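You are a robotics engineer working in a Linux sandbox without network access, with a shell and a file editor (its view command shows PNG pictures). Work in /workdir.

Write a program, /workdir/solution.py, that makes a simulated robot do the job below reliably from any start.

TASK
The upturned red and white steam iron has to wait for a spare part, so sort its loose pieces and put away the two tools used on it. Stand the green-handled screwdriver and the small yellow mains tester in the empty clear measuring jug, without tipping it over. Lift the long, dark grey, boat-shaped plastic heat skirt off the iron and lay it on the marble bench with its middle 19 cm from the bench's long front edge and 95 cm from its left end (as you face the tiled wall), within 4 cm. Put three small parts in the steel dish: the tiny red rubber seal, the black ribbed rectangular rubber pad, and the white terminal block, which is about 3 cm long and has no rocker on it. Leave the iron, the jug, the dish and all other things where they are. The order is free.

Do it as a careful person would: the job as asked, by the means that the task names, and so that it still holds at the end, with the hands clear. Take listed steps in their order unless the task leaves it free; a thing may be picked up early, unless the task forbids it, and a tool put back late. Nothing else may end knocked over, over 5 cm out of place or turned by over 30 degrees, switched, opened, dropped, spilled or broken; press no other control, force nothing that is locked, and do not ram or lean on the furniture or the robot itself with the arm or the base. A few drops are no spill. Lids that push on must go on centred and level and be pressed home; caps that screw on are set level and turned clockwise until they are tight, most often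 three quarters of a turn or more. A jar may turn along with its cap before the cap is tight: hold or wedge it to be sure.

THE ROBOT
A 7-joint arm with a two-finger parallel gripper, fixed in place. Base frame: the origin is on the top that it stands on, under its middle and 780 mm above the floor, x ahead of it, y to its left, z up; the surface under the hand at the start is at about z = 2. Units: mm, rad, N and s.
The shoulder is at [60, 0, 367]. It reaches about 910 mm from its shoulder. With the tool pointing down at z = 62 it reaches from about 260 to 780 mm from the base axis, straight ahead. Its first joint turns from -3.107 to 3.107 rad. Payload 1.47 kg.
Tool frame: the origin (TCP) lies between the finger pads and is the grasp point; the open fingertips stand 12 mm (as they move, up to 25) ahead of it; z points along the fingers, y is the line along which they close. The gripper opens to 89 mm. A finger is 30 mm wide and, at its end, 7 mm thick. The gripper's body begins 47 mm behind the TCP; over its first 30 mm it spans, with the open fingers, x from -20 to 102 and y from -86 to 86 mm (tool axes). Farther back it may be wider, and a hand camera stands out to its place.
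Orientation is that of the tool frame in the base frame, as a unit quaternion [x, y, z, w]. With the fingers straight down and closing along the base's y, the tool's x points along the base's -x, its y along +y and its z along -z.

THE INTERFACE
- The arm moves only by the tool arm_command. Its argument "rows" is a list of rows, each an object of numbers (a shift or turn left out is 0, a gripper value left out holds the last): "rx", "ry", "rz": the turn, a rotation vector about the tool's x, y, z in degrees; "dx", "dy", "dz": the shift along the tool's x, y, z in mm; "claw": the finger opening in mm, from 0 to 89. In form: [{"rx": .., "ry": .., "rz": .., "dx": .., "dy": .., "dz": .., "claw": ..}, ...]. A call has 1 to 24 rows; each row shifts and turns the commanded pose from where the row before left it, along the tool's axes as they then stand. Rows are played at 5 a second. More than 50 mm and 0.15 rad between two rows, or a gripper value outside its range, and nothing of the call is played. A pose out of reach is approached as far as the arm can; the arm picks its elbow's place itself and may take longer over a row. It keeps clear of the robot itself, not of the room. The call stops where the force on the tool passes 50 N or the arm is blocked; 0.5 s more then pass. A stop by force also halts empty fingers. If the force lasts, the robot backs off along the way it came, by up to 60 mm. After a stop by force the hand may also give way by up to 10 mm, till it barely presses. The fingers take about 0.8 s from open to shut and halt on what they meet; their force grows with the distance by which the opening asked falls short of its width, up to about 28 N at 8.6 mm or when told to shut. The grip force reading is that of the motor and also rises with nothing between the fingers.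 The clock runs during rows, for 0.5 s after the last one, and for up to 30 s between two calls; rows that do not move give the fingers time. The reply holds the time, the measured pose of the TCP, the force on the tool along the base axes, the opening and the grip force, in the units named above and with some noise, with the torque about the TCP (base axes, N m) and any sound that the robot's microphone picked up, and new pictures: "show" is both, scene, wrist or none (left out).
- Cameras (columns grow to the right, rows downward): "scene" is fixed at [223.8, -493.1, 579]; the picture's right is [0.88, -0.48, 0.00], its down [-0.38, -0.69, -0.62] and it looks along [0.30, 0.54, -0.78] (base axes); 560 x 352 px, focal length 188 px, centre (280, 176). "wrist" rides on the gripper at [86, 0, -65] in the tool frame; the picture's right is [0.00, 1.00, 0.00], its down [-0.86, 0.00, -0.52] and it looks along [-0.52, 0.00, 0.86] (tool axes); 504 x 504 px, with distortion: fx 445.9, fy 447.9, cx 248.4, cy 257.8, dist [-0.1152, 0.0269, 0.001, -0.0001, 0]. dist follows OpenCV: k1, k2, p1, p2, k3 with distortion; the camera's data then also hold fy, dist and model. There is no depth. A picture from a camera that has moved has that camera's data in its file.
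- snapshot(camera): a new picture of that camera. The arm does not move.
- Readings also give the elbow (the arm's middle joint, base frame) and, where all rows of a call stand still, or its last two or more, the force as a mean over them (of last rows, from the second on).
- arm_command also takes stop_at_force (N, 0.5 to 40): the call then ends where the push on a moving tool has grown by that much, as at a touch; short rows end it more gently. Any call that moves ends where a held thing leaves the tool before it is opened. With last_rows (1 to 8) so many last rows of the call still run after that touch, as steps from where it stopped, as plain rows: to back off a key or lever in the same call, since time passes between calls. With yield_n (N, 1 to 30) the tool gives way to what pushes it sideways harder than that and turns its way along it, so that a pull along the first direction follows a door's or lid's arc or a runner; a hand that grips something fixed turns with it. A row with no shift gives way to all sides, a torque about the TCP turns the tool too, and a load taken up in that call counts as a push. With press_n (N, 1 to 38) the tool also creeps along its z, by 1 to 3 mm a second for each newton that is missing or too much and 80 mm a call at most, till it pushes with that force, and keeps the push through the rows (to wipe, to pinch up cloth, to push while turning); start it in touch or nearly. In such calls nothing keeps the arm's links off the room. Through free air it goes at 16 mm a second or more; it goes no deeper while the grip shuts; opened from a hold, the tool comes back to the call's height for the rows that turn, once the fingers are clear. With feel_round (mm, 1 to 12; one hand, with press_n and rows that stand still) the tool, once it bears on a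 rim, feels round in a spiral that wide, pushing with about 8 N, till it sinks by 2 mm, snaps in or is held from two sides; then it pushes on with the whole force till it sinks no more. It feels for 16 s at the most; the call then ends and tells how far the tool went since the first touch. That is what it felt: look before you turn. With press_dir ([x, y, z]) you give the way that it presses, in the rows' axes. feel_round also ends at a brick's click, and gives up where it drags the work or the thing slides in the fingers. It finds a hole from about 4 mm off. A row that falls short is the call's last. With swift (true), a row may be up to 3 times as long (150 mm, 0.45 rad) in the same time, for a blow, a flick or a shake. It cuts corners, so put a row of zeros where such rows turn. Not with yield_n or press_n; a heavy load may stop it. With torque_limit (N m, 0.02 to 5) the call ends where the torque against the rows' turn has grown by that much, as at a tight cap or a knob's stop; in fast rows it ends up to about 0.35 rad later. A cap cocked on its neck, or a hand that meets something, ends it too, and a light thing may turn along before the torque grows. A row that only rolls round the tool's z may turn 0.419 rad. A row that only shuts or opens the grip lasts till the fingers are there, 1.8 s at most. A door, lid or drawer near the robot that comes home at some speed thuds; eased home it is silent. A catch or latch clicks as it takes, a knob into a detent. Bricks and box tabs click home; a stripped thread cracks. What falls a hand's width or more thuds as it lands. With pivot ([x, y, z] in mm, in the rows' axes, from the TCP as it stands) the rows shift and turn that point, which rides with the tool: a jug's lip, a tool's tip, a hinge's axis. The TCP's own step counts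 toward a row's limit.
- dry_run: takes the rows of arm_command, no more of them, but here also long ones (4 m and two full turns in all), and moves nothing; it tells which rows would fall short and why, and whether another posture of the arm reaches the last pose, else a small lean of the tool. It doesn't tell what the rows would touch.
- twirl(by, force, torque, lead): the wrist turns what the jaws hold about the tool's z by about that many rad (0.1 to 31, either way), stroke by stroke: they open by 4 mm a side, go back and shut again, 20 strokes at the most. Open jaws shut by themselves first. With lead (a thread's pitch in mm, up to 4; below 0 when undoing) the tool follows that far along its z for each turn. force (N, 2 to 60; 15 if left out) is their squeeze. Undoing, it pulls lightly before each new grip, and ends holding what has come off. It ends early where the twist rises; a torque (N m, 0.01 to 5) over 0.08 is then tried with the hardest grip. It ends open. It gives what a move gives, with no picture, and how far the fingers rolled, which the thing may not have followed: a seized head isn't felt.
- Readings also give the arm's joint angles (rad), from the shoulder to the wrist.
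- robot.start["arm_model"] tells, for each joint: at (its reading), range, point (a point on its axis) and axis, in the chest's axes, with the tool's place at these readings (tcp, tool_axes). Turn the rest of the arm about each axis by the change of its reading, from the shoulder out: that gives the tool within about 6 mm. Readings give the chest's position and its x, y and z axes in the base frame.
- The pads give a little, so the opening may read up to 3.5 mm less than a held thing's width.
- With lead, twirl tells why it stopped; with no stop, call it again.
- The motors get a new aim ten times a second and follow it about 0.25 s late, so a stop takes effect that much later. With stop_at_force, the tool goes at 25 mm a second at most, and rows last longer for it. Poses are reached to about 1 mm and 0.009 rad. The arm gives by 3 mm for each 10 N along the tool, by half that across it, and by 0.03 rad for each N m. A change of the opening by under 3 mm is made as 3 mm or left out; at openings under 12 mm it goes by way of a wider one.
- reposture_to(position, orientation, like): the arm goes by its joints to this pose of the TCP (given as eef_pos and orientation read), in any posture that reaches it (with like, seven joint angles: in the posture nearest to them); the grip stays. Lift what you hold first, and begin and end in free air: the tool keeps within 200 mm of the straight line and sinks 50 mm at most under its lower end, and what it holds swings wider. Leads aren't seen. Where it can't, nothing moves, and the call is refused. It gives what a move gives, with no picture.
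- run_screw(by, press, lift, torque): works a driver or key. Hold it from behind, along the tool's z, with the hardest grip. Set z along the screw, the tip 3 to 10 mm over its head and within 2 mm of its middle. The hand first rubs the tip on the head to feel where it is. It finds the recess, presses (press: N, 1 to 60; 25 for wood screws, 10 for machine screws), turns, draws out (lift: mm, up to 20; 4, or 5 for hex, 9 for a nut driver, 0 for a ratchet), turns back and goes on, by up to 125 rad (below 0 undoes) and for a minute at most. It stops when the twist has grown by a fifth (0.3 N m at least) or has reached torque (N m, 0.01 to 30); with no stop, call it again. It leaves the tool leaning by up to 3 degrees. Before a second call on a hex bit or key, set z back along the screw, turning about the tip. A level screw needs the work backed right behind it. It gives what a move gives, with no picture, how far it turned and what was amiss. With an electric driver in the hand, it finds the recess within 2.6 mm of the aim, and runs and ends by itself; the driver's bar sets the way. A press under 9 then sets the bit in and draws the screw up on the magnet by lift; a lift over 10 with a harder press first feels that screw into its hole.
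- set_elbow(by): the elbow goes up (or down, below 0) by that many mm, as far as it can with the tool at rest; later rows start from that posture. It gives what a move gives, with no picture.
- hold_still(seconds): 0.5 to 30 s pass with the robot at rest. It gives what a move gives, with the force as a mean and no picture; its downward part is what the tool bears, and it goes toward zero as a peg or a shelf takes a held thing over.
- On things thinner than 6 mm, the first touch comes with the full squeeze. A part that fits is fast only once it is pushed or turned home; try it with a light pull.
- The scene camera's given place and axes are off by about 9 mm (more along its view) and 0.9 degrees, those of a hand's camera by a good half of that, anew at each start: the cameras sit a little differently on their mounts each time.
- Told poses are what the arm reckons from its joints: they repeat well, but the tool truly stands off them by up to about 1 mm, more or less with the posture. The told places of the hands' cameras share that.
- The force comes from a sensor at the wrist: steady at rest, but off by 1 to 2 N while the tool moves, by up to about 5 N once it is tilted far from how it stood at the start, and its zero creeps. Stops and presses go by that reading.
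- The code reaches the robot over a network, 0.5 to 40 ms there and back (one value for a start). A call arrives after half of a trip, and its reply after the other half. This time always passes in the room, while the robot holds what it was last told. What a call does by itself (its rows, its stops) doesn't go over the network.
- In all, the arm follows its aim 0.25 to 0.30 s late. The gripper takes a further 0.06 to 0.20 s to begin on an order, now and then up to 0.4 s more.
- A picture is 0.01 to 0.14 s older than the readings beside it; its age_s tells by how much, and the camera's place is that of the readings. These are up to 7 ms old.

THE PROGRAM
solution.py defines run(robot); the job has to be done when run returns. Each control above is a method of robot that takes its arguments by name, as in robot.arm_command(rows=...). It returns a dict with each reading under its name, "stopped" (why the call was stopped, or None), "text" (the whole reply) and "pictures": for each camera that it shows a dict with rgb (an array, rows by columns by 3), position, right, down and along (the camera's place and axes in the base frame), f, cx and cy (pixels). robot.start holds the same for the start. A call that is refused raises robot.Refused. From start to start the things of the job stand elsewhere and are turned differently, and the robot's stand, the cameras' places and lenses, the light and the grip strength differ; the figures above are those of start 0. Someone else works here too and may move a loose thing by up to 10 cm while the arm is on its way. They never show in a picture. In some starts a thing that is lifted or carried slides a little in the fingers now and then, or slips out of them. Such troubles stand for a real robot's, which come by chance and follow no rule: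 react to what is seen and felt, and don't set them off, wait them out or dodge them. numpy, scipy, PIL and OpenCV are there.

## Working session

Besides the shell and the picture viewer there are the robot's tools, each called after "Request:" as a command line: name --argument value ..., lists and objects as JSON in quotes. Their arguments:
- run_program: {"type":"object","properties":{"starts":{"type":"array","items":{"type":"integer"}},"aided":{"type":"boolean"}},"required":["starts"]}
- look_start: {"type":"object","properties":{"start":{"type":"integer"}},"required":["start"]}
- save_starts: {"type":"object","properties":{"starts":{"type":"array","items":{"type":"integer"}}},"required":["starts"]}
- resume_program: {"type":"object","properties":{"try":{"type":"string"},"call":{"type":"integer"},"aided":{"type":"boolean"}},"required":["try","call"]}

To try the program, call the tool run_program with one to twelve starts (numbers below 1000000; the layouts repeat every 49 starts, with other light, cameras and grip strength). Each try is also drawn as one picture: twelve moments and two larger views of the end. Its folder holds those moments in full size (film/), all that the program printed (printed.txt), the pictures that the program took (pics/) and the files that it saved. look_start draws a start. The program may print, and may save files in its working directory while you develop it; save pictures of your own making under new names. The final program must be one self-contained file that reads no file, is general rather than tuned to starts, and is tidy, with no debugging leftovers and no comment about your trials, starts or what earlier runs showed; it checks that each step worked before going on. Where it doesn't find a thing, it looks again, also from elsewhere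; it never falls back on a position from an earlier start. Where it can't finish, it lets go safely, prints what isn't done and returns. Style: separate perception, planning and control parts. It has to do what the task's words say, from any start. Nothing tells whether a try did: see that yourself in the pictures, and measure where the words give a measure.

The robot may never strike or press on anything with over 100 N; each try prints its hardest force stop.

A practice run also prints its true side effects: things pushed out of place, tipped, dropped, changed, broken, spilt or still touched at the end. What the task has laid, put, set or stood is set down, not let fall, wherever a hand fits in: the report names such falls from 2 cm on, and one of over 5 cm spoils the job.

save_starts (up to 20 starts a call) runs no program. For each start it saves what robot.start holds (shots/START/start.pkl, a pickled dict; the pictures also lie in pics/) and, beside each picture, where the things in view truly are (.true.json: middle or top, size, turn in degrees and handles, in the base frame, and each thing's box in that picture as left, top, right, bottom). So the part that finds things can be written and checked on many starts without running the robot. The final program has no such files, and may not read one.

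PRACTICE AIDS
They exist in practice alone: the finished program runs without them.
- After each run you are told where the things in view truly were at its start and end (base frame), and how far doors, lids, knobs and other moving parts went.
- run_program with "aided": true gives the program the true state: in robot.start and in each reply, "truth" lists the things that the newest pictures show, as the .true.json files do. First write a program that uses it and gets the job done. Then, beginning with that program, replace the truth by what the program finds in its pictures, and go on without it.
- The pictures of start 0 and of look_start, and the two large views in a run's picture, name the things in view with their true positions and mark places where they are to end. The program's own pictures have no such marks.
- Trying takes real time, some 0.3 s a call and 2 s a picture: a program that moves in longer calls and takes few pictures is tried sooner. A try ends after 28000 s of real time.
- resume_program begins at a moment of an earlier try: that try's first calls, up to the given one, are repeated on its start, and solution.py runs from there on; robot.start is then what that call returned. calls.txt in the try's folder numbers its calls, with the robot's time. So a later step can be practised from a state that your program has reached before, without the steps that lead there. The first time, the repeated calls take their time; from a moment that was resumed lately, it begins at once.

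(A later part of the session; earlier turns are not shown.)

```bash
cd /workdir/dev; cat parts/70_job.py; cat parts/60_control.py
```

```text
# ======================================================================================
# The job: moving with a load, looking, handling, and the sequence
# ======================================================================================

TOUCH = 4.0     # N


@dataclass
class Hold:
    """What the hand holds, how it sits in the hand, and the grasp that took it."""
    thing: object
    pose: Pose
    size: tuple
    width: float
    taken_by: Reach

    @property
    def load(self):
        return placed(self.pose, self.thing.boxes(self.size))


class Mover:
    """Takes the hand along clear routes, and notices when its load is gone."""

    def __init__(self, robot, scene):
        self.arm = Arm(robot)
        self.kinematics = Kinematics(robot.start)
        self.planner = Planner(self.kinematics)
        self.scene = scene
        self.hold = None

    def obstacles(self, without=None, shrink=0.0):
        return Obstacles(self.scene.clouds(without, shrink))

    def _check_hold(self):
        if self.hold and self.arm.opening < 0.55 * self.hold.width:
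            hold, self.hold = self.hold, None
            self.scene.lose(hold.thing, at_height((self.arm.pose * hold.pose)(hold.thing.middle), 10))
            raise Setback(f"the {hold.thing.name} slipped from the fingers")

    def glide(self, goal, speed=120.0, guard=None):
        stop = self.arm.glide(goal, speed, guard)
        self._check_hold()
        return stop

    def _follow(self, route, stride=0.8):
        """Go through the route's postures in short legs, so that the arm keeps to it; tells whether it did."""
        for a, b in zip(route, route[1:]):
            legs = np.linspace(a, b, int(np.abs(b - a).max() / stride) + 2)
            for last, q in zip(legs, legs[1:]):
                stop = self.arm.swing(self.kinematics, q)
                self._check_hold()
                if stop:
                    hand = finger_boxes(self.arm.opening) + palm_boxes(self.arm.opening)
                    self.scene.bumps.append(self.arm.pose(box_points(hand, 15)))
                    self.arm.swing(self.kinematics, last)
                    raise Setback(f"the arm was stopped on its way ({stop})")
                if np.abs(self.arm.q - q).max() > 0.35:
                    return False
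        return True

    def travel(self, choices, obstacles):
        """Go to the hovering pose of the first of the chosen ways that has a clear route; gives that way."""
        load = self.hold.load if self.hold else ()
        for margin, way in itertools.product((14.0, 5.0), choices):
            route = self.planner.route(self.arm.q, way.q, obstacles, self.arm.opening, load, margin)
            if route and self._follow(route):
                return way
        raise NoWay("there is no clear way to go")

    def feel_down(self, way, guarded, beyond):
        """Go from hovering to the way's end or a little beyond, feeling for a touch over the last stretch.

        Gives by how much the hand stayed short of the end. A first touch is tried again to be sure of it.
        """
        line = way.pose.p - way.hover.p
        down = unit(line)

        def short():
            return float((way.pose.p - self.arm.pose.p) @ down)

        def touches(end, speed):
            return self.glide(way.pose.shifted(end * down), speed, TOUCH) is not None

        if not self.glide(way.pose.shifted(-down * min(guarded, np.linalg.norm(line)))):
            if not (touches(-8, 25.0) and touches(-8, 25.0)) and touches(beyond, 12.0) and short() > 3:
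                touches(beyond, 12.0)
        return short()


class Lookout:
    """Moves the hand camera about to find things and to check results."""

    def __init__(self, mover, scene):
        self.mover, self.scene = mover, scene
        self.arm, self.shoulder = mover.arm, mover.kinematics.shoulder
        self.mount = Mount()
        self.surveys = 0

    def view(self):
        view = View(self.arm.picture(), self.mount, self.arm.opening)
        if self.mover.hold is None:
            if len(self.mount.seen) < 20:
                self.mount.learn(view)
            if self.scene.bench:
                self.scene.bench.add(view)
        return view

    def look(self, ways):
        """A view from the best of the camera poses, as a list that is empty if none can be reached."""
        hold, obstacles = self.mover.hold, self.mover.obstacles()
        if hold:
            ways = [replace(way, opening=hold.width, load=hold.load) for way in ways]
        try:
            self.mover.travel(self.mover.planner.choose(ways, obstacles, self.arm.q, need=20, wish=40, most=4), obstacles)
        except NoWay:
            return []
        if hold is None and self.arm.opening < WIDE_OPEN - 5:
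            self.arm.grip(WIDE_OPEN)
        return [self.view()]

    def look_at(self, target, distance, sways):
        return [view for sway in sways for view in self.look(close_views(target, distance, self.shoulder, sway))]

    def survey(self):
        """Look the bench over from high up, each time from other places, and gather leads to what is not found yet."""
        scene, shift = self.scene, (0, 11, -9, 5)[self.surveys % 4]
        self.surveys += 1
        views, edge = [], scene.bench and scene.bench.edge
        for azimuth, radius, lean, roll in SURVEY_STOPS:
            way = wide_view(self.shoulder, azimuth + shift, radius, lean, roll)
            if edge is None and len(views) >= 3:
                edge, _ = find_front_edge(views) or (None, None)
            if -150 < edge.inverse()(way.pose(HAND_CAMERA.p))[1] < WORK_DEPTH - 150 if edge else azimuth < 35:
                views += self.look([way])
        if scene.bench is None:
            front = find_front_edge(views)
            if front is None:
                raise Setback("the bench's front edge was not found")
            scene.bench = Bench(*front, views)
        for thing in (DISH, JUG, SKIRT) + PARTS + TOOLS:
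            if thing not in scene.places and thing not in scene.stowed:
                scene.gather_leads(thing, views)

    def measure_left_end(self):
        """Find the bench's left end, if possible in two views that agree."""
        bench, found = self.scene.bench, []
        for distance, swing in ((500, 115), (500, 135), (300, 110), (700, 130), (400, 95), (650, 110)):
            for view in self.look(corner_views(bench.edge, self.shoulder, distance, swing)):
                found += [x for x in [find_left_end(view, bench.edge)] if x is not None]
            agreeing = [x for x in found if abs(x - found[-1]) < 20]
            if len(agreeing) >= 2:
                found = agreeing
                break
        if not found:
            raise Setback("the bench's left end was not found")
        bench.corner = bench.edge * upright((np.median(found), 0, 0), 0)

    def inspect(self, thing, near, sways=None):
        """Look closely round the point; if the thing is there, notes its place and gives the views."""
        views = self.look_at(near, thing.look_from, sways or ((-13, 13) if thing in (JUG, SKIRT) else (8,)))
        sighting = self.scene.sight(thing, views, near) if views else None
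        if sighting:
            self.scene.note(thing, sighting)
        return views if sighting else None

    def _places_to_look(self, thing):
        """Points round which to look for the thing, and from which sides: where it last was, then ever more widely."""
        scene = self.scene

        def leads():
            while scene.leads.get(thing):
                yield scene.leads[thing][0].pose(thing.middle), None
                scene.leads[thing].pop(0)

        last = scene.places[thing].pose(thing.middle) if thing in scene.places else scene.lost_at.get(thing)
        if last is not None:
            yield last, None
            yield last, (-20, 20)
            scene.lose(thing, last)
            scene.gather_leads(thing, self.look_at(last, 480, (-12, 12)))
        yield from leads()
        if self.mover.hold is None:
            self.survey()
            yield from leads()
        if thing in PARTS:
            for spot in scene.bench.edge([(x, y, 0) for x in range(100, 900, 190) for y in (130, 300, 450)]):
                if 250 < flat_distance(spot, self.shoulder) < 830:
                    yield spot, None

    def locate(self, thing):
        """Find the thing anew; gives the close views that show it, or None if it turns out to be put away."""
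        for count, (near, sways) in enumerate(self._places_to_look(thing)):
            views = self.inspect(thing, near, sways)
            if views:
                return views
            if count == 0 and thing in PARTS + TOOLS and self.put_away([thing]):
                return None
        self.scene.misses.clear()
        raise Setback(f"the {thing.name} was not found")

    def is_still_there(self, vessel):
        """Whether the dish or jug is where it was, as far as the camera shows it from here."""
        view = self.view()
        if not self.scene.shows_well(vessel, view):
            return True
        seen = self.scene.follow_up(vessel, view)
        return seen is not None and flat_distance(seen.pose.p, self.scene.places[vessel].pose.p) < 7

    def put_away(self, things):
        """Which of the things are seen to be where the task wants them."""
        found = self._in_dish(set(things) & set(PARTS)) | self._in_jug(set(things) & set(TOOLS))
        if SKIRT in things and self.locate(SKIRT) and self.scene.skirt_error() < 0.7 * SKIRT_TOLERANCE:
            found.add(SKIRT)
        return found

    def _in_dish(self, parts):
        found = set()
        for sway in (None, -18, 24):
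            if found < parts:
                views = self.locate(DISH) if sway is None else self.look_at(
                    self.scene.places[DISH].pose(DISH.middle), DISH.look_from - 50, (sway,))
                found |= {part for view in views for part in parts - found if self.scene.part_in_dish(part, view)}
        return found

    def _in_jug(self, tools):
        found = set()
        for sways in (None, (-26, 0, 26)):
            if found < tools:
                views = self.locate(JUG) if sways is None else self.look_at(
                    self.scene.places[JUG].pose(JUG.middle), JUG.look_from + 90, sways)
                found |= {tool for tool in tools - found
                          if any(self.scene.tool_in_jug(tool, pair) for pair in itertools.combinations(views, 2))}
        return found


class Handler:
    """Picks things up and sets them down, looking once more before each."""

    # By vessel: the stretch over which to feel for a touch, how far to go beyond the planned end,
    # and how far short of it a touch still counts as the floor.
    FEELING = {DISH: (60, 4, 9), JUG: (200, 6, 22), None: (45, 3, 14)}

    def __init__(self, mover, lookout, scene):
        self.mover, self.lookout, self.scene = mover, lookout, scene
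        self.arm, self.planner = mover.arm, mover.planner

    def _set_downs(self, thing, held, width, size):
        places = self.scene.places
        if thing in PARTS:
            return dish_set_downs(thing, held, width, places[DISH].pose, self.scene.contents(DISH), size)
        if thing in TOOLS:
            return jug_set_downs(thing, held, places[JUG].pose, self.scene.contents(JUG))
        return skirt_set_downs(held, self.scene.bench.corner)

    def _wary(self, ways, most):
        """The ways that keep off the places where the fingertips have met something, as far as may be."""
        risks = [snag_risk(way, self.scene.snags) for way in ways]
        return [replace(way, cost=way.cost + 8 * risk) for way, risk in zip(ways, risks) if risk < most]

    def _grasps(self, thing, shrink, need, risk):
        """Clear grasps that leave a way to set the thing down, best first."""
        place, obstacles, good = self.scene.places[thing], self.mover.obstacles(thing, shrink), []
        ways = (part_grasps(thing, place.pose, place.size) if thing in PARTS else
                tool_grasps(thing, place.pose) if thing in TOOLS else skirt_grasps(place.pose))
        for way in self.planner.choose(self._wary(ways, risk), obstacles, self.arm.q, need, most=12):
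            if len(good) < (8 if thing in TOOLS else 3):
                set_downs = self._set_downs(thing, way.pose.inverse() * place.pose, way.width, place.size)
                good += [replace(way, cost=way.cost + set_down.cost) for set_down
                         in self.planner.choose(set_downs, obstacles, way.q, min(need, 2.5), most=1)]
        return sorted(good, key=lambda way: way.cost)

    def _come_down(self, thing, choices, shrink):
        """Bring the fingers to the thing in one of the chosen ways, as corrected by a last look from above it.

        Gives that way and the thing's pose.
        """
        mover, planned, obstacles = self.mover, self.scene.places[thing].pose, self.mover.obstacles(thing, shrink)
        way = mover.travel(choices, mover.obstacles())
        self.arm.grip(way.opening or 40)
        seen = self.scene.follow_up(thing, self.lookout.view())
        if seen is None:
            raise Setback(f"the {thing.name} is no longer where it was")
        change = correction(thing, planned, seen.pose)
        way = replace(way, pose=change * way.pose, hover=change * way.hover, away=change * way.away)
        if np.linalg.norm(rotvec_of(change.R)) > 20 * DEG or self.planner.hand_gap(way, obstacles, -2.0) < -2.0:
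            raise Setback(f"the {thing.name} has shifted")
        if not way.opening:
            self.arm.grip(0)
        if mover.feel_down(way, 48, 0) > 3.5:
            self.scene.snags.append(self.arm.pose(fingertip_points(way.opening)))
            self.scene.misses.append((thing, planned.p))
            mover.glide(way.hover)
            raise Setback(f"the fingers met something over the {thing.name}")
        return way, change * planned

    def _slide_out(self, part):
        """Slide a part toward more room, if there is a way to; tells whether there was."""
        place = self.scene.places[part]
        ways = self._wary(part_drags(part, place.pose, place.size, self.mover.obstacles(part)), 1.0)
        for shrink, need in ((0, 2.0), (4, 0.5)):
            choices = self.planner.choose(ways, self.mover.obstacles(part, shrink), self.arm.q, need)
            if choices:
                way, _ = self._come_down(part, choices, shrink)
                self.arm.rub(self.arm.pose.shifted(way.away.p - way.pose.p), 3.0)
                self.mover.glide(backed_off(self.arm.pose, 70))
                return True
        return False

    def _plan_grasp(self, thing):
        """The best grasps, and by how much the clutter was shrunk for them; a cramped part is first slid out."""
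        for _ in range(4):
            choices = self._grasps(thing, 0, 4.0, 0.3)
            if choices:
                return choices, 0
            if thing not in PARTS or not self._slide_out(thing):
                break
            if not self.lookout.locate(thing):
                raise Setback(f"the {thing.name} is no longer where it was")
        for shrink, risk in ((0, 0.7), (5, 0.7), (12, 1.5), (30, np.inf)):
            choices = self._grasps(thing, shrink, 0.5, risk)
            if choices:
                return choices, shrink
        raise NoWay(f"there is no clear way to take the {thing.name}")

    def pick_up(self, thing):
        way, pose = self._come_down(thing, *self._plan_grasp(thing))
        self.arm.grip(0)
        width = self.arm.opening
        if not max(2.0, way.width - 5.5) < width < way.width + 4:
            self.scene.misses.append((thing, pose.p))
            self.arm.grip(way.opening)
            self.mover.glide(way.hover)
            raise Setback(f"the fingers did not close on the {thing.name}, but to {width:.0f} mm")
        self.mover.hold = Hold(thing, self.arm.pose.inverse() * pose, self.scene.places.pop(thing).size, width, way)
        self.mover.glide(way.away, 70.0)

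    def _release(self, way):
        hold, self.mover.hold = self.mover.hold, None
        self.scene.note(hold.thing, Sighting(self.arm.pose * hold.pose, 1.0, hold.size))
        self.arm.grip(way.opening)
        self.arm.wait(0.5)
        self.mover.glide(way.away or way.hover, 60.0)

    def _find_again(self, vessel):
        near = self.scene.places[vessel].pose(vessel.middle)
        views = self.lookout.inspect(vessel, near, (8,)) or self.lookout.locate(vessel)
        for part in set(self.scene.stowed) & set(PARTS) if vessel is DISH else ():
            self.scene.part_in_dish(part, views[-1])

    def set_down(self):
        """Carry the held thing to its place, and let go when it stands there."""
        mover, hold = self.mover, self.mover.hold
        vessel, met = vessel_for(hold.thing), []
        guarded, beyond, slack = self.FEELING[vessel]
        for turn_ in range(4):
            if vessel is JUG or (vessel and turn_):
                self._find_again(vessel)
            obstacles = Obstacles(self.scene.clouds() + met)
            ways = self._set_downs(hold.thing, hold.pose, hold.width, hold.size)
            way = mover.travel(self.planner.choose(ways, obstacles, self.arm.q, most=4) or
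                               self.planner.choose(ways, obstacles, self.arm.q, need=0.3, most=4), obstacles)
            if vessel and not self.lookout.is_still_there(vessel):
                continue
            if mover.feel_down(way, guarded, beyond) < slack + 6 * (turn_ >= 2):
                return self._release(way)
            touched = self.arm.pose(box_points(hold.load, 10))
            met.append(touched[touched[:, 2] < touched[:, 2].min() + 5])
            mover.glide(way.hover, 70.0)
        raise Setback(f"the {hold.thing.name} could not be set down")

    def let_go_safely(self):
        """Lay what is still held back where it came from, or else right below, and lift the hand off the bench."""
        mover = self.mover
        if mover.hold:
            taken, obstacles = mover.hold.taken_by, mover.obstacles(shrink=30)
            way = replace(taken, hover=taken.away, away=taken.hover)
            try:
                mover.travel(self.planner.choose([way], obstacles, self.arm.q, need=-10), obstacles)
            except NoWay:
                here = self.arm.pose
                way = replace(way, pose=here.shifted(-UP * lowest(placed(here, mover.hold.load))), hover=here, away=here)
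            mover.feel_down(way, np.inf, 1)
            self._release(way)
        if self.arm.pose.p[2] < 80:
            mover.glide(self.arm.pose.shifted(UP * (90 - self.arm.pose.p[2])), 60.0)


class Job:
    """Small parts first, as they may lie in the way of the rest; the short tool before the long one."""

    THINGS = PARTS + TOOLS + (SKIRT,)
    ROUNDS, ATTEMPTS = 3, 4

    def __init__(self, robot):
        self.scene = Scene()
        self.mover = Mover(robot, self.scene)
        self.lookout = Lookout(self.mover, self.scene)
        self.handler = Handler(self.mover, self.lookout, self.scene)
        self.done = set()

    def prepare(self, thing):
        """Make sure of the bench and of the place that the thing goes to."""
        scene, lookout = self.scene, self.lookout
        if scene.bench is None:
            lookout.survey()
            for vessel in (DISH, JUG):
                self.guarded(lookout.locate, vessel)
        if thing is SKIRT and scene.bench.corner is None:
            lookout.measure_left_end()
        if thing is not SKIRT and vessel_for(thing) not in scene.places:
            lookout.locate(vessel_for(thing))

    def put_away(self, thing):
        self.prepare(thing)
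        if self.lookout.locate(thing) and not (thing is SKIRT and self.scene.skirt_error() < 0.7 * SKIRT_TOLERANCE):
            self.handler.pick_up(thing)
            self.handler.set_down()
            if not self.lookout.put_away([thing]):
                raise Setback(f"the {thing.name} is not seen in its place")
        self.done.add(thing)

    def check_again(self, thing_group):
        things = self.done & set(thing_group)
        self.done -= things
        self.done |= self.lookout.put_away(things)

    def guarded(self, step, *arguments):
        """Run a step; whatever goes wrong in it, say so and get the hand empty and clear."""
        for action in [lambda: step(*arguments)] + [self.handler.let_go_safely] * 3:
            try:
                return action()
            except Exception as trouble:
                print(trouble if isinstance(trouble, Setback) else repr(trouble))

    def run(self):
        for _ in range(self.ROUNDS):
            for thing, _ in itertools.product(self.THINGS, range(self.ATTEMPTS)):
                if thing not in self.done:
                    self.guarded(self.put_away, thing)
            for group in (PARTS, TOOLS):
                self.guarded(self.check_again, group)
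            if len(self.done) == len(self.THINGS):
                print("All is put away.")
                return
        for thing in self.THINGS:
            if thing not in self.done:
                print(f"Not done: the {thing.name} is not seen in its place.")


def run(robot):
    Job(robot).run()
# ======================================================================================
# Control
# ======================================================================================

class Setback(Exception):
    """A step did not work; the job looks again and tries anew."""


class NoWay(Setback):
    """The arm has no clear way to where it should go."""


class Arm:
    """Moves the arm and the fingers, and keeps the newest readings."""

    def __init__(self, robot):
        self.robot = robot
        self.reading = robot.start

    @property
    def pose(self):
        return Pose(np.array(self.reading["eef_pos"], float), Rotation.from_quat(self.reading["orientation"]).as_matrix())

    @property
    def q(self):
        return np.array(self.reading["joint angles"], float)

    @property
    def opening(self):
        return float(self.reading["grip_width"])

    def _note(self, reply):
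        self.reading = reply
        return reply["stopped"]

    def _play(self, poses, **options):
        """Take the hand through the poses, one to a row; gives why it ended early, or None."""
        rows = []
        for last, pose in zip([self.pose] + poses, poses):
            step = last.inverse() * pose
            rows.append(dict(zip(("dx", "dy", "dz", "rx", "ry", "rz"), map(float, [*step.p, *rotvec_of(step.R) / DEG]))))
        for first in range(0, len(rows), 24):
            stop = self._note(self.robot.arm_command(rows=rows[first:first + 24], **options))
            if stop:
                return stop
        return None

    @staticmethod
    def _line(start, goal, speed):
        count = int(max(np.linalg.norm(goal.p - start.p) / (speed / 5), start.angle_to(goal) / 0.1)) + 1
        return [start.toward(goal, (i + 1) / count) for i in range(count)]

    def glide(self, goal, speed=150.0, guard=None):
        """Move the hand in a straight line; gives why it ended early, or None."""
        return self._play(self._line(self.pose, goal, speed), **({"stop_at_force": guard} if guard else {}))

    def rub(self, goal, force):
        """Move the hand slowly along a surface that it keeps pressing on."""
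        return self._play(self._line(self.pose, goal, 15.0), press_n=force)

    def swing(self, kinematics, q):
        """Go by the joints to the posture; where the robot won't, lead the hand along the same way."""
        pose = kinematics.pose(q)
        try:
            return self._note(self.robot.reposture_to(
                position=pose.p.tolist(), orientation=Rotation.from_matrix(pose.R).as_quat().tolist(), like=q.tolist()))
        except self.robot.Refused:
            marks = [self.pose] + [kinematics.pose(between) for between in np.linspace(self.q, q, 5)[1:]]
            return self._play([step for a, b in zip(marks, marks[1:]) for step in self._line(a, b, 180.0)])

    def grip(self, opening):
        self._note(self.robot.arm_command(rows=[{"claw": float(np.clip(opening, 0, WIDE_OPEN))}]))

    def wait(self, seconds):
        self._note(self.robot.hold_still(seconds=seconds))

    def picture(self):
        return self.robot.snapshot(camera="wrist")["pictures"]["wrist"]
```

```bash
cd /workdir/dev; cat parts/40_kinematics.py | sed -n 1,110p; cat parts/00_head.py | sed -n 1,30p; grep -n "pad" ../runs/022_start121/trace.txt | head -40
```

```text
# ======================================================================================
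# Planning: the arm's kinematics and what it has to keep clear of
# ======================================================================================

class Kinematics:
    """Forward and inverse kinematics, for many postures at once."""

    def __init__(self, start):
        model = start["arm_model"]
        chest = Pose(np.array(start["chest position"], float), np.array(start["chest axes"], float).T)
        self.rest = np.array(model["at"])
        self.points = chest(model["point"])
        self.axes = unit(model["axis"]) @ chest.R.T
        self.cross = np.array([np.cross(np.eye(3), axis) for axis in self.axes])
        self.tool = chest * Pose(np.array(model["tcp"], float), np.array(model["tool_axes"], float).T)
        self.shoulder = self.points[0]
        self.low, self.high = np.array(model["range"]).T + [[0.15], [-0.15]]
        self.low[3], self.high[3] = 0.66, 2.9        # neither stretched straight nor folded shut
        self.low[5], self.high[5] = -1.2, 2.3        # the hand stays off the forearm

    def forward(self, q):
        """TCP places, tool axes, joint points and joint axes of the postures q (n by 7)."""
        change = np.atleast_2d(q) - self.rest
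        R, t = np.tile(np.eye(3), (len(change), 1, 1)), np.zeros((len(change), 3))
        points, axes = [], []
        for point, axis, K, angle in zip(self.points, self.axes, self.cross, change.T):
            points.append(R @ point + t)
            axes.append(R @ axis)
            R = R @ (np.eye(3) + np.sin(angle)[:, None, None] * K + (1 - np.cos(angle))[:, None, None] * (K @ K))
            t = points[-1] - R @ point
        return R @ self.tool.p + t, R @ self.tool.R, np.stack(points, 1), np.stack(axes, 1)

    def pose(self, q):
        p, R, _, _ = self.forward(q)
        return Pose(p[0], R[0])

    def descend(self, poses, seeds, upright=0.0, steps=40):
        """Damped least squares from the seeds; gives the postures and which of them arrived."""
        goal_p, goal_R = np.array([a.p for a in poses]), np.array([a.R for a in poses])
        q = np.array(np.broadcast_to(seeds, (len(poses), 7)), float)
        for step in range(steps + 1):
            p, R, points, axes = self.forward(q)
            twist = Rotation.from_matrix(goal_R @ R.transpose(0, 2, 1)).as_rotvec()
            error = np.hstack([goal_p - p, 200 * twist])
            arrived = np.linalg.norm(error, axis=1) < 0.8
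            if step == steps or (arrived.all() and not (upright and step < steps // 2)):
                return q, arrived
            J = np.concatenate([np.cross(axes, p[:, None] - points), 200 * axes], 2).transpose(0, 2, 1)
            wish = np.zeros_like(q)
            if step < steps // 2:
                wish[:, 2] = -upright * q[:, 2]
            for _ in range(2):
                gram = J @ J.transpose(0, 2, 1) + 60 * np.eye(6)
                rest = error - (J @ wish[..., None])[..., 0]
                dq = wish + (J.transpose(0, 2, 1) @ np.linalg.solve(gram, rest[..., None]))[..., 0]
                stuck = ((q <= self.low) & (dq < 0)) | ((q >= self.high) & (dq > 0))
                J = J * ~stuck[:, None, :]
            dq *= np.minimum(1, 0.45 / (np.abs(dq).max(1, keepdims=True) + 1e-9))
            q = np.clip(q + dq, self.low, self.high)

    def may_reach(self, pose):
        """A quick test that the wrist can be within the arm's stretch of the shoulder."""
        flange = pose.p - 247 * pose.R[:, 2] - self.shoulder
        along = flange @ pose.R[:, 2]
        return np.hypot(along, np.sqrt(max(flange @ flange - along ** 2, 0)) - 76) < 645

    def postures(self, poses):
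        """For each pose, the elbow-up postures that reach it."""
        found = [[] for _ in poses]
        index = [i for i, pose in enumerate(poses) if self.may_reach(pose)]
        seeds, owners = [], []
        for i in index:
            pose = poses[i]
            azimuth = bearing(pose.p - 200 * pose.R[:, 2] - self.shoulder)
            side = heading(azimuth + np.pi / 2)
            roll = np.arctan2(-pose.R[:, 0] @ side, -pose.R[:, 1] @ side)
            rolls = [roll] if abs(roll) < 2.0 else [2.7, -2.7]
            sway = np.clip(2 * pose.R[:, 2] @ side, -1.2, 1.2)
            for j5, j6, j7 in [(sway, 0.9, r) for r in rolls] + [(-sway, -0.6, r) for r in rolls] + [
                    (np.copysign(2.2, s), 0.7, wrap(roll - np.copysign(2.2, s))) for s in (-1, 1)]:
                seeds.append([azimuth, 0.3, 0, 1.7, j5, j6, j7])
                owners.append(i)
        if seeds:
            solved, arrived = self.descend([poses[i] for i in owners], seeds, upright=0.3)
            for i, q, good in zip(owners, solved, arrived):
                if good and abs(q[2]) < 1.1 and all(np.abs(q - other).max() > 0.3 for other in found[i]):
                    found[i].append(q)
        return found

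    def strain(self, q):
        """How awkward a posture is: near a limit, stretched, or with the elbow or wrist turned over."""
        margin = np.minimum(q - self.low, self.high - q)
        return float(np.sum(np.maximum(0, 1 - margin / 0.3) ** 2) + 0.5 * q[2] ** 2 + 0.08 * q[4] ** 2
                     + 0.5 * max(0.0, 0.3 - q[5]))


def gap_to_points(boxes, points):
    """The least distance from any of the boxes to any of the points; below 0 inside a box."""
    gap = np.inf
    if len(points):
        for pose, half in boxes:
            beyond = np.abs((points - pose.p) @ pose.R) - half
            outside = np.sqrt((np.maximum(beyond, 0) ** 2).sum(1))
            gap = min(gap, float((outside + np.minimum(beyond.max(1), 0)).min()))
    return gap


def lowest(boxes):
    return min(float(pose.p[2] - np.abs(pose.R[2]) @ half) for pose, half in boxes)

"""Tidy up round the upturned steam iron.

The seal, the terminal block and the rubber pad go into the steel dish, the two tools are
stood in the measuring jug, and the heat skirt is laid at a measured place on the bench.

Parts: geometry helpers, perception, planning, control, and the job that ties them together.
Units are mm, rad and N in the robot's base frame, where the bench top is z = 0.
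"""
import itertools
from dataclasses import dataclass, field, replace
from functools import cached_property

import cv2
import numpy as np
from scipy import ndimage, optimize, spatial
from scipy.spatial.transform import Rotation

# ======================================================================================
# Geometry helpers
# ======================================================================================

UP = np.array([0.0, 0.0, 1.0])
DEG = np.pi / 180


def unit(v):
    v = np.asarray(v, float)
    return v / np.linalg.norm(v, axis=-1, keepdims=True)


4:   25 leads black rubber pad: (820 -301 0) 96° m0.36 ERR (-0 0) 
16:   56 >> the fingers did not close on the black rubber pad, but to 74 mm
21:   72 >> the fingers did not close on the black rubber pad, but to 74 mm
29:   76 >> there is no clear way to take the black rubber pad
37:   85 >> there is no clear way to take the black rubber pad
99:  349 >> there is no clear way to take the black rubber pad
107:  360 >> there is no clear way to take the black rubber pad
115:  369 >> there is no clear way to take the black rubber pad
123:  378 >> there is no clear way to take the black rubber pad
137:  400 >> there is no clear way to take the black rubber pad
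145:  409 >> there is no clear way to take the black rubber pad
153:  418 >> there is no clear way to take the black rubber pad
161:  427 >> there is no clear way to take the black rubber pad
169:  448 >> Not done: the black rubber pad is not seen in its place.
```

```bash
cd /workdir/dev; sed -n 1,40p ../runs/022_start121/trace.txt | cut -c1-200; echo; sed -n 1,45p ../runs/022_start122/trace.txt | cut -c1-200; cat harness.py; sed -n 110,157p parts/40_kinematics.py
```

```text
   25 leads steel dish: (510 -22 2) 0° m0.02 ERR (0 -2) 
   25 leads measuring jug: (842 -73 2) 0° m0.47 ERR (-1 2) 
   25 leads heat skirt: (537 329 150) 148° m0.46 ERR (3 -3) 
   25 leads black rubber pad: (820 -301 0) 96° m0.36 ERR (-0 0) 
   25 leads white terminal block: (626 49 2) -123° m0.20 ERR (1 -1) | (786 32 2) -155° m0.87 (17.0, 11.0, 26.0) ERR (161 -18) 
   25 leads red rubber seal: (717 48 2) -3° m0.29 ERR (0 -2) 
   25 leads yellow mains tester: (675 -71 9) -91° m0.46 ERR (0 -0) 
   25 leads green screwdriver: (392 68 16) -0° m0.33 ERR (-1 -2) 
   25 survey done, mat (236 257) edge (0 -371 -0) 0.0 mount [ 1.3 -0.5  0.9  0.2 -0.9  1.7] [6s]
   31 sight steel dish #8 x1: (511 -22 2) 0° m-0.09 ERR (1 -2) 
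   36 sight measuring jug #10 x2: (843 -75 2) 1° m0.35 ERR (0 -0) 
   38 sight black #11 x1: (820 -303 0) 97° m0.38 ERR (0 -2) 
   38   grasps 3 (0, 4.0, 0.3) 
   46   follow #12: (819 -302 0) 96° m0.50 ERR (-1 -1) 
   51   down p(819 -302 21) z(74 8 -67) x(66 8 74) c10.3 q(-39 67 21 71 63 13 -102) short 0.4 
   56 >> the fingers did not close on the black rubber pad, but to 74 mm
   58 sight black #13 x1: (822 -304 0) 96° m0.28 ERR (-1 -1) 
   58   grasps 3 (0, 4.0, 0.3) 
   63   follow #14: (822 -304 0) 96° m0.49 ERR (-1 -1) 
   68   down p(822 -304 21) z(74 8 -67) x(66 8 74) c10.4 q(-46 70 32 73 44 7 -92) short 0.2 
   72 >> the fingers did not close on the black rubber pad, but to 74 mm
   76 sight black #15 x1: (825 -306 0) 96° m0.37 ERR (-0 -1) 
   76   grasps 0 (0, 4.0, 0.3) 
   76   slid False 
   76   grasps 0 (0, 0.5, 0.7) 
   76   grasps 0 (5, 0.5, 0.7) 
   76   grasps 0 (12, 0.5, 1.5) 
   76   grasps 0 (30, 0.5, inf) 
   76 >> there is no clear way to take the black rubber pad
   85 sight black #16 x1: (825 -306 0) 96° m0.42 ERR (-0 -1) 
   85   grasps 0 (0, 4.0, 0.3) 
   85   slid False 
   85   grasps 0 (0, 0.5, 0.7) 
   85   grasps 0 (5, 0.5, 0.7) 
   85   grasps 0 (12, 0.5, 1.5) 
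   85   grasps 0 (30, 0.5, inf) 
   85 >> there is no clear way to take the black rubber pad
   96 sight white #17 x1: (625 49 2) -119° m0.17 ERR (-0 -1) 
   96   grasps 3 (0, 4.0, 0.3) 
  104   follow #18: (625 49 2) -120° m0.21 ERR (-0 -1) 

   27 leads steel dish: (558 -21 2) 0° m0.00 ERR (-2 -1) 
   27 leads measuring jug: (887 -75 2) 0° m0.62 ERR (-6 0) | (593 189 2) 0° m0.63 ERR (-300 264) 
   27 leads heat skirt: (585 330 150) 144° m0.48 ERR (1 -2) 
   27 leads black rubber pad: (828 -264 0) -87° m0.36 ERR (-3 -0) 
   27 leads white terminal block: (679 -34 2) 158° m0.23 ERR (0 1) 
   27 leads red rubber seal: (762 -10 2) 28° m0.36 ERR (-2 -1) 
   27 leads yellow mains tester: (723 -71 9) -91° m0.44 ERR (-2 -0) 
   27 leads green screwdriver: (441 71 16) 0° m0.28 ERR (-2 1) 
   27 survey done, mat (284 257) edge (-0 -368 0) -0.0 mount [-1.7 -1.   2.9 -0.2  0.  -0.6] [5s]
   34 sight steel dish #8 x1: (560 -20 2) 0° m0.02 ERR (0 0) 
   40 sight measuring jug #10 x2: (892 -76 2) 0° m0.39 ERR (-1 -1) 
   43 sight black #11 x1: (830 -265 0) -87° m0.37 ERR (-1 -1) 
   43   grasps 3 (0, 4.0, 0.3) 
   49   follow #12: (830 -265 0) -87° m0.53 ERR (-1 -1) 
   54   down p(830 -265 21) z(64 4 -77) x(76 5 64) c8.5 q(-27 64 10 73 50 12 -75) short 0.4 
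   58 >> the fingers did not close on the black rubber pad, but to 74 mm
   60 sight black #13 x1: (831 -266 0) -87° m0.33 ERR (-1 -2) 
   60   grasps 3 (0, 4.0, 0.3) 
   65   follow #14: (831 -265 0) -86° m0.55 ERR (-1 -1) 
   70   down p(831 -265 21) z(64 4 -77) x(76 5 64) c8.7 q(-38 66 24 76 14 6 -52) short -0.0 
   76 >> the fingers did not close on the black rubber pad, but to 0 mm
   78 sight black #15 x1: (890 -303 0) 96° m0.47 ERR (-0 -0) 
   78   grasps 0 (0, 4.0, 0.3) 
   78   slid False 
   78   grasps 0 (0, 0.5, 0.7) 
   78   grasps 0 (5, 0.5, 0.7) 
   78   grasps 0 (12, 0.5, 1.5) 
   78   grasps 0 (30, 0.5, inf) 
   78 >> there is no clear way to take the black rubber pad
   87 sight black #16 x1: (889 -305 0) 96° m0.51 ERR (-1 -2) 
   87   grasps 0 (0, 4.0, 0.3) 
   87   slid False 
   87   grasps 0 (0, 0.5, 0.7) 
   87   grasps 0 (5, 0.5, 0.7) 
   87   grasps 0 (12, 0.5, 1.5) 
   87   grasps 0 (30, 0.5, inf) 
   87 >> there is no clear way to take the black rubber pad
   99 sight white #17 x1: (678 -36 2) -22° m0.16 ERR (-1 -1) 
   99   grasps 3 (0, 4.0, 0.3) 
  106   follow #18: (678 -36 2) -23° m0.24 ERR (-1 -1) 
  111   down p(678 -36 27) z(0 0 -100) x(92 -39 0) c0.6 q(-3 45 -0 89 0 46 19) short -0.1 
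  114   holds w 16.7 
  116   follow #19: (560 -21 2) 0° m0.02 ERR (0 -1) 
  121   down p(583 -19 42) z(0 0 -100) x(86 -51 0) c0.2 q(-2 32 -0 116 0 32 29) short -0.9 
  130 sight steel dish #20 x1: (559 -21 2) 0° m-0.22 ERR (-1 -1) 
from util import *
import types,time
np.set_printoptions(suppress=True,precision=0,linewidth=170)
STAND={'A':0,'B':1,'C':2,'D':16}
def stand_of(T):
    return {700:'A',323:'B',650:'C',450:'D'}[int(round(T['bench front strip']['top'][0]))]
LOGS={'A':'017_start35','B':'013_start1','C':'017_start2','D':'017_start16'}
_B={}
def world(S,n):
    """Job object with the true places of layout n and the clutter of its stand."""
    T=truth(n);k=stand_of(T);W={}
    for m in range(n%49,60,49): T={**truth(m),**T}
    T={**{a:b for a,b in truth(STAND[k]).items() if a in('green screwdriver','yellow mains tester','measuring jug','iron heat skirt')},**T}
    W=true_world(S,T)
    j=S.Job(types.SimpleNamespace(start=load(n)));sc=j.scene
    if k not in _B:
        L=pickle.load(open('/workdir/runs/'+LOGS[k]+'/log.pkl','rb'))
        c=W['bench'];nrm=c.R[:,1];edge=S.Pose(nrm*(c.p@nrm),c.R)
        _B[k]=S.Bench(edge,260,survey_views(S,L));_B[k].corner=c
    sc.bench=_B[k]
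    for key,th in dict(seal=S.SEAL,block=S.BLOCK,pad=S.PAD,dish=S.DISH,skirt=S.SKIRT,jug=S.JUG,tester=S.TESTER,driver=S.SCREWDRIVER).items():
        if key in W: sc.note(th,S.Sighting(W[key],0.3,getattr(th,'size',None)))
    return j,k
def way(S,w): return 'p%s z%s x%s c%.1f q%s'%(w.pose.p,w.pose.R[:,2]*100,w.pose.R[:,0]*100,w.cost,None if w.q is None else w.q/S.DEG)


def gap_to_segment(a, b, points):
    if not len(points):
        return np.inf
    share = np.clip((points - a) @ (b - a) / ((b - a) @ (b - a)), 0, 1)
    return float(np.sqrt(((points - a - share[:, None] * (b - a)) ** 2).sum(1).min()))


class Obstacles:
    """Points that the hand, its load and the arm have to keep clear of."""

    STAND = np.vstack([BASE_PLATE[BASE_PLATE[:, 2] > 30], COLUMN])

    def __init__(self, clouds):
        self.points = np.vstack([np.empty((0, 3))] + list(clouds))
        self.tree = spatial.cKDTree(self.points)

    def near(self, centre, radius):
        return self.points[self.tree.query_ball_point(centre, radius)]

    def gap(self, boxes, within=60.0):
        """The boxes' clearance, told up to the given distance."""
        return min([within] + [gap_to_points([b], self.near(b[0].p, np.linalg.norm(b[1]) + within)) for b in boxes])

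    def hand_gap(self, pose, opening, load=(), within=30.0):
        """Clearance of the hand and its load; for the palm also that from the bench and the stand."""
        palm = placed(pose, palm_boxes(opening))
        front = placed(pose, finger_boxes(opening) + list(load))
        gap = min(self.gap(palm + front, within), lowest(palm) - 8)
        if np.hypot(pose.p[0], pose.p[1]) < 520:
            gap = min(gap, gap_to_points(palm + front, self.STAND) - 14)
        return gap

    def arm_gap(self, kinematics, q):
        """Clearance of the wrist and forearm from the things and the stand, and of the elbow from the mast."""
        p, R, joints, _ = (a[0] for a in kinematics.forward(q))
        elbow, wrist, flange, back = joints[3], joints[4], joints[6], p - 255 * R[:, 2]
        points = self.near(wrist, 300)
        forearm = wrist + 0.6 * (elbow - wrist)
        links = ((flange, back, 42), (back, wrist, 48), (wrist, forearm, 55))
        gaps = [gap_to_segment(a, b, points) - r for a, b, r in links]
        gaps += [gap_to_segment(a, b, self.STAND) - r - 25 for a, b, r in links[:2]]
        gaps += [min(a[2], b[2]) - r - 10 for a, b, r in links]
        gaps += [flat_distance(joint, MAST) - 145 for joint in (joints[2], elbow, wrist)]
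        return min(gaps)
```

```bash
cd /workdir/dev; cat parts/05_models.py | sed -n 1,120p; cat stub.py; cat e8.py
```

```text
# ======================================================================================
# The hand and the things of the job, as shapes in their own frames
# ======================================================================================

HAND_CAMERA = Pose(np.array([86.0, 0.0, -65.0]), frame_from([-0.516, 0, 0.8566], [0, 1.0, 0]))
FINGER_WIDTH = 30.0
WIDE_OPEN = 89.0
MAT_TOP = 2.0


def fingertip_reach(opening):
    """How far the fingertips stand ahead of the TCP; they swing forward as they close."""
    return float(np.interp(opening, [0, 15, 30, 45, 60, 75, 89], [25, 25, 24.3, 22.8, 20.4, 16.8, 12]))


def box(x, y, z):
    """A box from its spans along the three axes: (pose of its middle, half sizes)."""
    spans = np.array([x, y, z], float)
    return Pose(spans.mean(1), np.eye(3)), np.abs(spans[:, 1] - spans[:, 0]) / 2


def finger_boxes(opening):
    tip, half = fingertip_reach(opening), opening / 2
    return [box((-15, 15), (side * half, side * (half + thick)), (tip - back, tip - front))
            for side in (-1, 1) for thick, front, back in ((7, 0, 10), (13, 10, 46))]


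def fingertip_points(opening):
    return np.array([(x, side * (opening / 2 + y), fingertip_reach(opening))
                     for x in np.linspace(-14, 14, 5) for side in (-1, 1) for y in (1, 6)])


def palm_boxes(opening):
    knuckle = 56 + opening / 3
    slant = turn([0, -31 * DEG, 0])
    return [box((-10, 10), (-opening / 2 - 28, opening / 2 + 28), (-36, fingertip_reach(opening) - 48)),
            box((-9, 9), (-knuckle, knuckle), (-60 - opening / 3, -34 - opening / 6)),
            box((-26, 26), (-49, 49), (-85, -47)),
            box((-38, 38), (-52, 52), (-185, -85)),
            box((-58, -30), (-18, 18), (-122, -82)),
            (Pose(np.array([89.0, 0, -83]), slant), np.array([15.0, 22, 15])),
            box((30, 80), (-12, 12), (-120, -82))]


@dataclass(frozen=True)
class Part:
    """A small part: a block of this length, width and height, with its origin under its middle."""
    name: str
    colour: str
    size: tuple
    round: bool = False
    look_from = 270.0

    @property
    def middle(self):
        return self.size[2] / 2 * UP

    def boxes(self, size=None):
        length, width, height = size or self.size
        return [box((-length / 2, length / 2), (-width / 2, width / 2), (0, height))]

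    def corners(self, size=None):
        length, width, height = size or self.size
        plan = ([length / 2 * heading(a * DEG)[:2] for a in range(0, 360, 30)] if self.round else
                [(a * (length / 2 - c), b * (width / 2 - 1 + c)) for a in (-1, 1) for b in (-1, 1) for c in (0, 1)])
        return np.array([(x, y, z) for x, y in plan for z in (0, height)])


@dataclass(frozen=True)
class Tool:
    """A hand tool along its own x, from the handle's end (the origin) to the tip."""
    name: str
    colour: str
    length: float
    handle: tuple       # (place along the tool, radius) of the coloured part
    grip_at: float
    leans: tuple
    look_from = 330.0

    @property
    def middle(self):
        return np.array([0.35 * self.length, 0, 0])

    @property
    def coloured(self):
        return self.handle[-1][0]

    @property
    def radius(self):
        return max(r for _, r in self.handle)

    def boxes(self, size=None):
        thick, r = max(x for x, r in self.handle if r > 0.7 * self.radius), self.radius
        return [box((0, thick), (-r, r), (-r, r)), box((thick, self.length), (-3, 3), (-3, 3))]

    def corners(self):
        """Points round the coloured part as it lies on the ground."""
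        return np.array([(x, r * np.cos(a), self.radius + r * np.sin(a))
                         for x, r in self.handle for a in np.arange(0, 360, 30) * DEG])


@dataclass(frozen=True)
class Body:
    """A larger thing, with its origin under its middle."""
    name: str
    height: float
    radius: float
    look_from: float
    shape: tuple

    @property
    def middle(self):
        return 0.7 * self.height * UP

    def boxes(self, size=None):
        return [box(*spans) for spans in self.shape]


SEAL = Part("red rubber seal", "red", (13.4, 13.4, 7.0), round=True)
BLOCK = Part("white terminal block", "white", (26.0, 17.0, 11.0))
def true_world(S,T):
    W={}
    def P(n,z,dyaw=0):
        t=T[n];return Pose(np.array([*t['centre'][:2],z],float),turn(UP*(t['yaw']+dyaw)*DEG))
    for n,k in (('red steam seal','seal'),('terminal block','block'),('black ribbed rubber pad','pad'),('steel parts dish','dish'),('iron heat skirt','skirt')):
        if n in T: W[k]=P(n,T[n]['foot_top_z'][0])
    j=P('measuring jug',2);W['jug']=Pose(j([-14,0,0]),j.R)
    t=P('yellow mains tester',8.7,-90);W['tester']=Pose(t([-65.5,0,0]),t.R)
    t=P('green screwdriver',16.5,-90);W['driver']=Pose(t([-115.5,0,0]),t.R)
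    b=T['bench front strip'];b=Pose(np.array(b['top'],float),turn(UP*b['yaw']*DEG));W['bench']=Pose(b([-1050,-130,0]),b.R)
    return W
def true_obstacles(S,W,skip=()):
    c=[]
    if 'dish' not in skip:c.append(dish_points(W['dish']))
    c.append(jug_points(W['jug']))
    B=W['bench']
    c.append(B(box_points([box((750,1450),(505,900),(10,26)),box((795,835),(465,500),(10,60)),box((980,1060),(510,620),(26,44))],10)))
    if 'skirt' not in skip: c.append(W['skirt'](box_points([box((-140,140),(-70,70),(-120,26))],15)))
    return Obstacles(c)

def job_from_truth(robot,n):
    import json
    T={}
    for c in ('scene','wrist'):
        for t in json.load(open(f'/workdir/shots/{n}/pics/000_{c}.true.json'))['things']: T.setdefault(t['name'],t)
    W=true_world(None,T);j=_J[0]=Job(robot);_R[0]=j.mover.arm;sc=j.scene
    c=W['bench'];nrm=c.R[:,1];b=Bench.__new__(Bench);edge=Pose(nrm*(c.p@nrm),c.R)
    global find_mat_start
    keep=find_mat_start;find_mat_start=lambda *a:edge.inverse()(c([630,0,0]))[0]
    sc.bench=Bench(edge,260,[]);find_mat_start=keep;sc.bench.corner=c
    sc.bumps.append(true_obstacles(None,W).points[-20000:][len(dish_points(W['dish']))+len(jug_points(W['jug'])):])
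    for key,th in dict(dish=DISH,skirt=SKIRT,jug=JUG).items(): sc.note(th,Sighting(W[key],0.3))
    return j,W

def run(robot):
    T={t['name']:t for t in robot.start['truth']}
    n=32 if T['red steam seal']['centre'][1]>-50 else 9
    j,W=job_from_truth(robot,n);sc=j.scene;m=j.mover;arm=m.arm
    th,name,out=(SEAL,'red steam seal',np.array([-1.,0,0])) if n==32 else (BLOCK,'terminal block',np.array([-.26,-.97,0]))
    p=W['seal' if n==32 else 'block'].p.copy()
    def where():
        r=robot.snapshot(camera='wrist');t={t['name']:t for t in r['truth']}.get(name)
        return t and (t['centre'],t['yaw'],t.get('tilt'))
    for force in (2,2,4):
        R=frame_from(-UP,out)
        pose=Pose(p+out*12+UP*(th.size[2]+25),R)
        way=Reach(0,pose,pose.shifted(60*UP),0.0)
        ob=Obstacles([])
        way=m.travel(m.planner.choose([way],ob,arm.q,need=-10),m.obstacles())
        arm.grip(0)
        builtins.print('before',where(),'short',m.feel_down(way,30,2),arm.reading['force'])
        here=arm.pose
        st=arm._play(arm._line(here,here.shifted(out*17),15.),press_n=force)
        builtins.print(st,arm.pose.p-here.p,arm.reading['force'])
        m.glide(arm.pose.shifted(60*UP));arm.grip(89)
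        w=where();builtins.print('after',w)
        if w: p[:2]=w[0][:2]
        out=np.array([-.5,-.86,0])
```

```bash
cd /workdir/dev; export OMP_NUM_THREADS=1 OPENBLAS_NUM_THREADS=1; sed -n 120,192p parts/05_models.py | grep -v '^$' | cut -c1-170; cat util.py | head -40; cat > t25.py <<'E'
from harness import *
S=solution() if 'solution' in globals() else None
E
head -12 t22.py
```

```text
BLOCK = Part("white terminal block", "white", (26.0, 17.0, 11.0))
PAD = Part("black rubber pad", "black", (80.0, 36.0, 12.0))
TESTER = Tool("yellow mains tester", "yellow", 131.0, ((0, 6), (3, 6.7), (48, 6.7), (78, 5.5), (106, 3)),
              17.0, (35, 30, 40, 25, 45, 20))
SCREWDRIVER = Tool("green screwdriver", "green", 231.0, ((0, 9), (5, 14.5), (70, 14.5), (102, 14), (107, 11)),
                   45.0, (30, 20, 40, 10, 0))
DISH_RIM, DISH_HEIGHT, DISH_FLOOR, DISH_FLOOR_HEIGHT = 74.5, 42.0, 62.0, 14.0
JUG_RIM, JUG_FLOOR, JUG_HEIGHT = 59.5, 47.0, 145.0
JUG_SPOUT, JUG_HANDLE = 73.0, 100.0
# The skirt: origin under the middle of its length, x toward the nose, z up out of its tray.
SKIRT_OUTLINE = np.array([
    (-121, 0, 5), (-121, 52, 5), (-111, 58, 12), (-95, 61, 12), (-75, 62.5, 12), (-47, 63.5, 12),
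    (-27, 63, 12), (0, 61, 5), (25, 55.5, 5), (46, 50, 5), (73, 40, 5), (84, 36, 14), (105, 24.5, 15),
    (122, 13.5, 17), (127.5, 0, 17), (122, -13, 17), (95, -29.5, 15), (74, -40, 14), (45, -51.5, 14),
    (19, -58.5, 14), (0, -61, 14), (-23, -63.5, 14), (-49, -64, 14), (-75, -63.5, 14), (-99, -62, 14),
    (-111, -60, 14), (-121, -53, 5)], float)
SKIRT_RINGS = ((35.3, 2.0, 2, 10.7), (44.0, -12.8, 2, 6.7), (-52.5, 4.5, 2, 8.8), (-70.3, -5.3, 4, 7.5),
               (101.5, 0.3, 6, 10.2), (-88.7, 19.8, 7, 4.0), (-88.7, -20.3, 7, 4.0))
SKIRT_FLOOR = 2.5
DISH = Body("steel dish", DISH_HEIGHT, DISH_RIM, 290.0, ())
JUG = Body("measuring jug", JUG_HEIGHT, JUG_RIM, 310.0, ())
SKIRT = Body("heat skirt", 18.0, 128.0, 350.0,
             (((-127, 20), (-64, 64), (0, 18)), ((20, 75), (-56, 56), (0, 18)), ((75, 127), (-38, 38), (0, 20))))
PARTS, TOOLS = (PAD, BLOCK, SEAL), (TESTER, SCREWDRIVER)
WORK_DEPTH = 900.0      # the hand goes no farther than this from the front edge toward the wall
SKIRT_FROM_FRONT, SKIRT_FROM_LEFT, SKIRT_TOLERANCE = 190.0, 950.0, 40.0
def vessel_for(thing):
    return DISH if thing in PARTS else JUG if thing in TOOLS else None
def ring(radius, z, spacing=6.0):
    angles = np.linspace(0, 2 * np.pi, max(6, int(2 * np.pi * radius / spacing)), endpoint=False)
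    return np.column_stack([radius * np.cos(angles), radius * np.sin(angles), np.full(len(angles), z)])
def box_points(boxes, spacing=8.0):
    """Points all over the faces of the boxes."""
    out = []
    for pose, half in boxes:
        ticks = [np.linspace(-h, h, int(2 * h / spacing) + 2) for h in half]
        grid = np.stack(np.meshgrid(*ticks), -1).reshape(-1, 3)
        out.append(pose(grid[(np.abs(grid) >= half - 1e-6).any(1)]))
    return np.vstack(out)
def placed(pose, boxes):
    return [(pose * own, half) for own, half in boxes]
# The robot's own base plate and column, and the mast behind them.
BASE_PLATE = box_points([box((-125, 150), (-125, 225), (0, 100))], 20)
COLUMN = np.vstack([ring(62, z, 20) + [60, 0, 0] for z in range(100, 440, 20)])
MAST = np.array([-95.0, 180.0])
def dish_points(pose):
    return pose(np.vstack([ring(np.interp(z, [DISH_FLOOR_HEIGHT, DISH_HEIGHT], [DISH_FLOOR + 2, DISH_RIM]), z)
                           for z in np.linspace(4, DISH_HEIGHT, 6)]))
def jug_points(pose):
    wall = [ring(np.interp(z, [0, JUG_HEIGHT], [JUG_FLOOR, JUG_RIM]), z) for z in np.linspace(5, JUG_HEIGHT, 11)]
    extras = box_points([box((JUG_RIM, JUG_HANDLE), (-11, 11), (30, 136)),
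                         box((-JUG_SPOUT, -JUG_RIM), (-14, 14), (130, JUG_HEIGHT))], 12)
    return pose(np.vstack(wall + [extras]))
import pickle, json, numpy as np, cv2
def load(s):
    return pickle.load(open(f'/workdir/shots/{s}/start.pkl','rb'))
def truth(s):
    T={}
    for c in ('scene','wrist'):
        for t in json.load(open(f'/workdir/shots/{s}/pics/000_{c}.true.json'))['things']:
            T.setdefault(t['name'],dict(t))
            if 'box' in t: T[t['name']]['box_'+c]=t['box']
    return T
def save(name,rgb):
    cv2.imwrite('/workdir/view/'+name,np.ascontiguousarray(rgb[:,:,::-1]))
def grid(ims,n):
    ims=list(ims)
    while len(ims)%n: ims.append(np.zeros_like(ims[0]))
    return np.vstack([np.hstack(ims[i:i+n]) for i in range(0,len(ims),n)])
def label(im,t):
    im=np.ascontiguousarray(im).copy(); cv2.putText(im,str(t),(5,20),0,0.7,(255,255,0),2); return im
def bench_frame(T):
    b=T['bench front strip']; a=np.radians(b['yaw']); R=np.array([[np.cos(a),-np.sin(a)],[np.sin(a),np.cos(a)]])
    return np.array(b['top'][:2]),R,b['yaw']
def log(run):
    import glob
    return pickle.load(open(glob.glob(f'/workdir/runs/{run}*/log.pkl')[0],'rb'))
def pic(r):
    return list(r['pictures'].values())[0]
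def up(im,k):
    return cv2.resize(np.ascontiguousarray(im),None,fx=k,fy=k,interpolation=cv2.INTER_CUBIC)
def parts(pat='[01]*'):
    import glob
    g={}
    src=''.join(open(f).read() for f in sorted(glob.glob('/workdir/dev/parts/'+pat+'.py')))
    import types,sys
    m=types.ModuleType('sol');sys.modules['sol']=m
    open('/tmp/sol_src.py','w').write(src)
    exec(compile(src,'/tmp/sol_src.py','exec'),m.__dict__)
    return m
def ortho(S,v,pose,xr,yr,res,z=0,ticks=20):
    xs=np.arange(xr[0],xr[1],res);ys=np.arange(yr[1],yr[0],-res);X,Y=np.meshgrid(xs,ys)
    P=pose(np.stack([X,Y,np.full_like(X,z)],-1));im=v.sample(v.rgb,P).copy()
from harness import *
import sys
S=parts('[0-7]*')
j,k=world(S,16);sc=j.scene;P=j.mover.planner;K=j.mover.kinematics
L=pickle.load(open('/workdir/runs/017_start16/log.pkl','rb'))
for t in S.PARTS+S.TOOLS: sc.places.pop(t,None)
for v in views_of(S,L,[i for i,e in enumerate(L['log'][:43]) if i>10 and not e['held']]): sc.bench.add(v)
sc.iron=np.empty((0,3))
pl=sc.sight(S.SKIRT,views_of(S,L,[41,42]),np.array([334,582,160.]));sc.note(S.SKIRT,pl)
sc.bench.corner=S.Pose(np.array([-600,-119,0.]),sc.bench.corner.R)
ob=j.mover.obstacles(S.SKIRT)
ways=S.skirt_grasps(pl.pose)
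```

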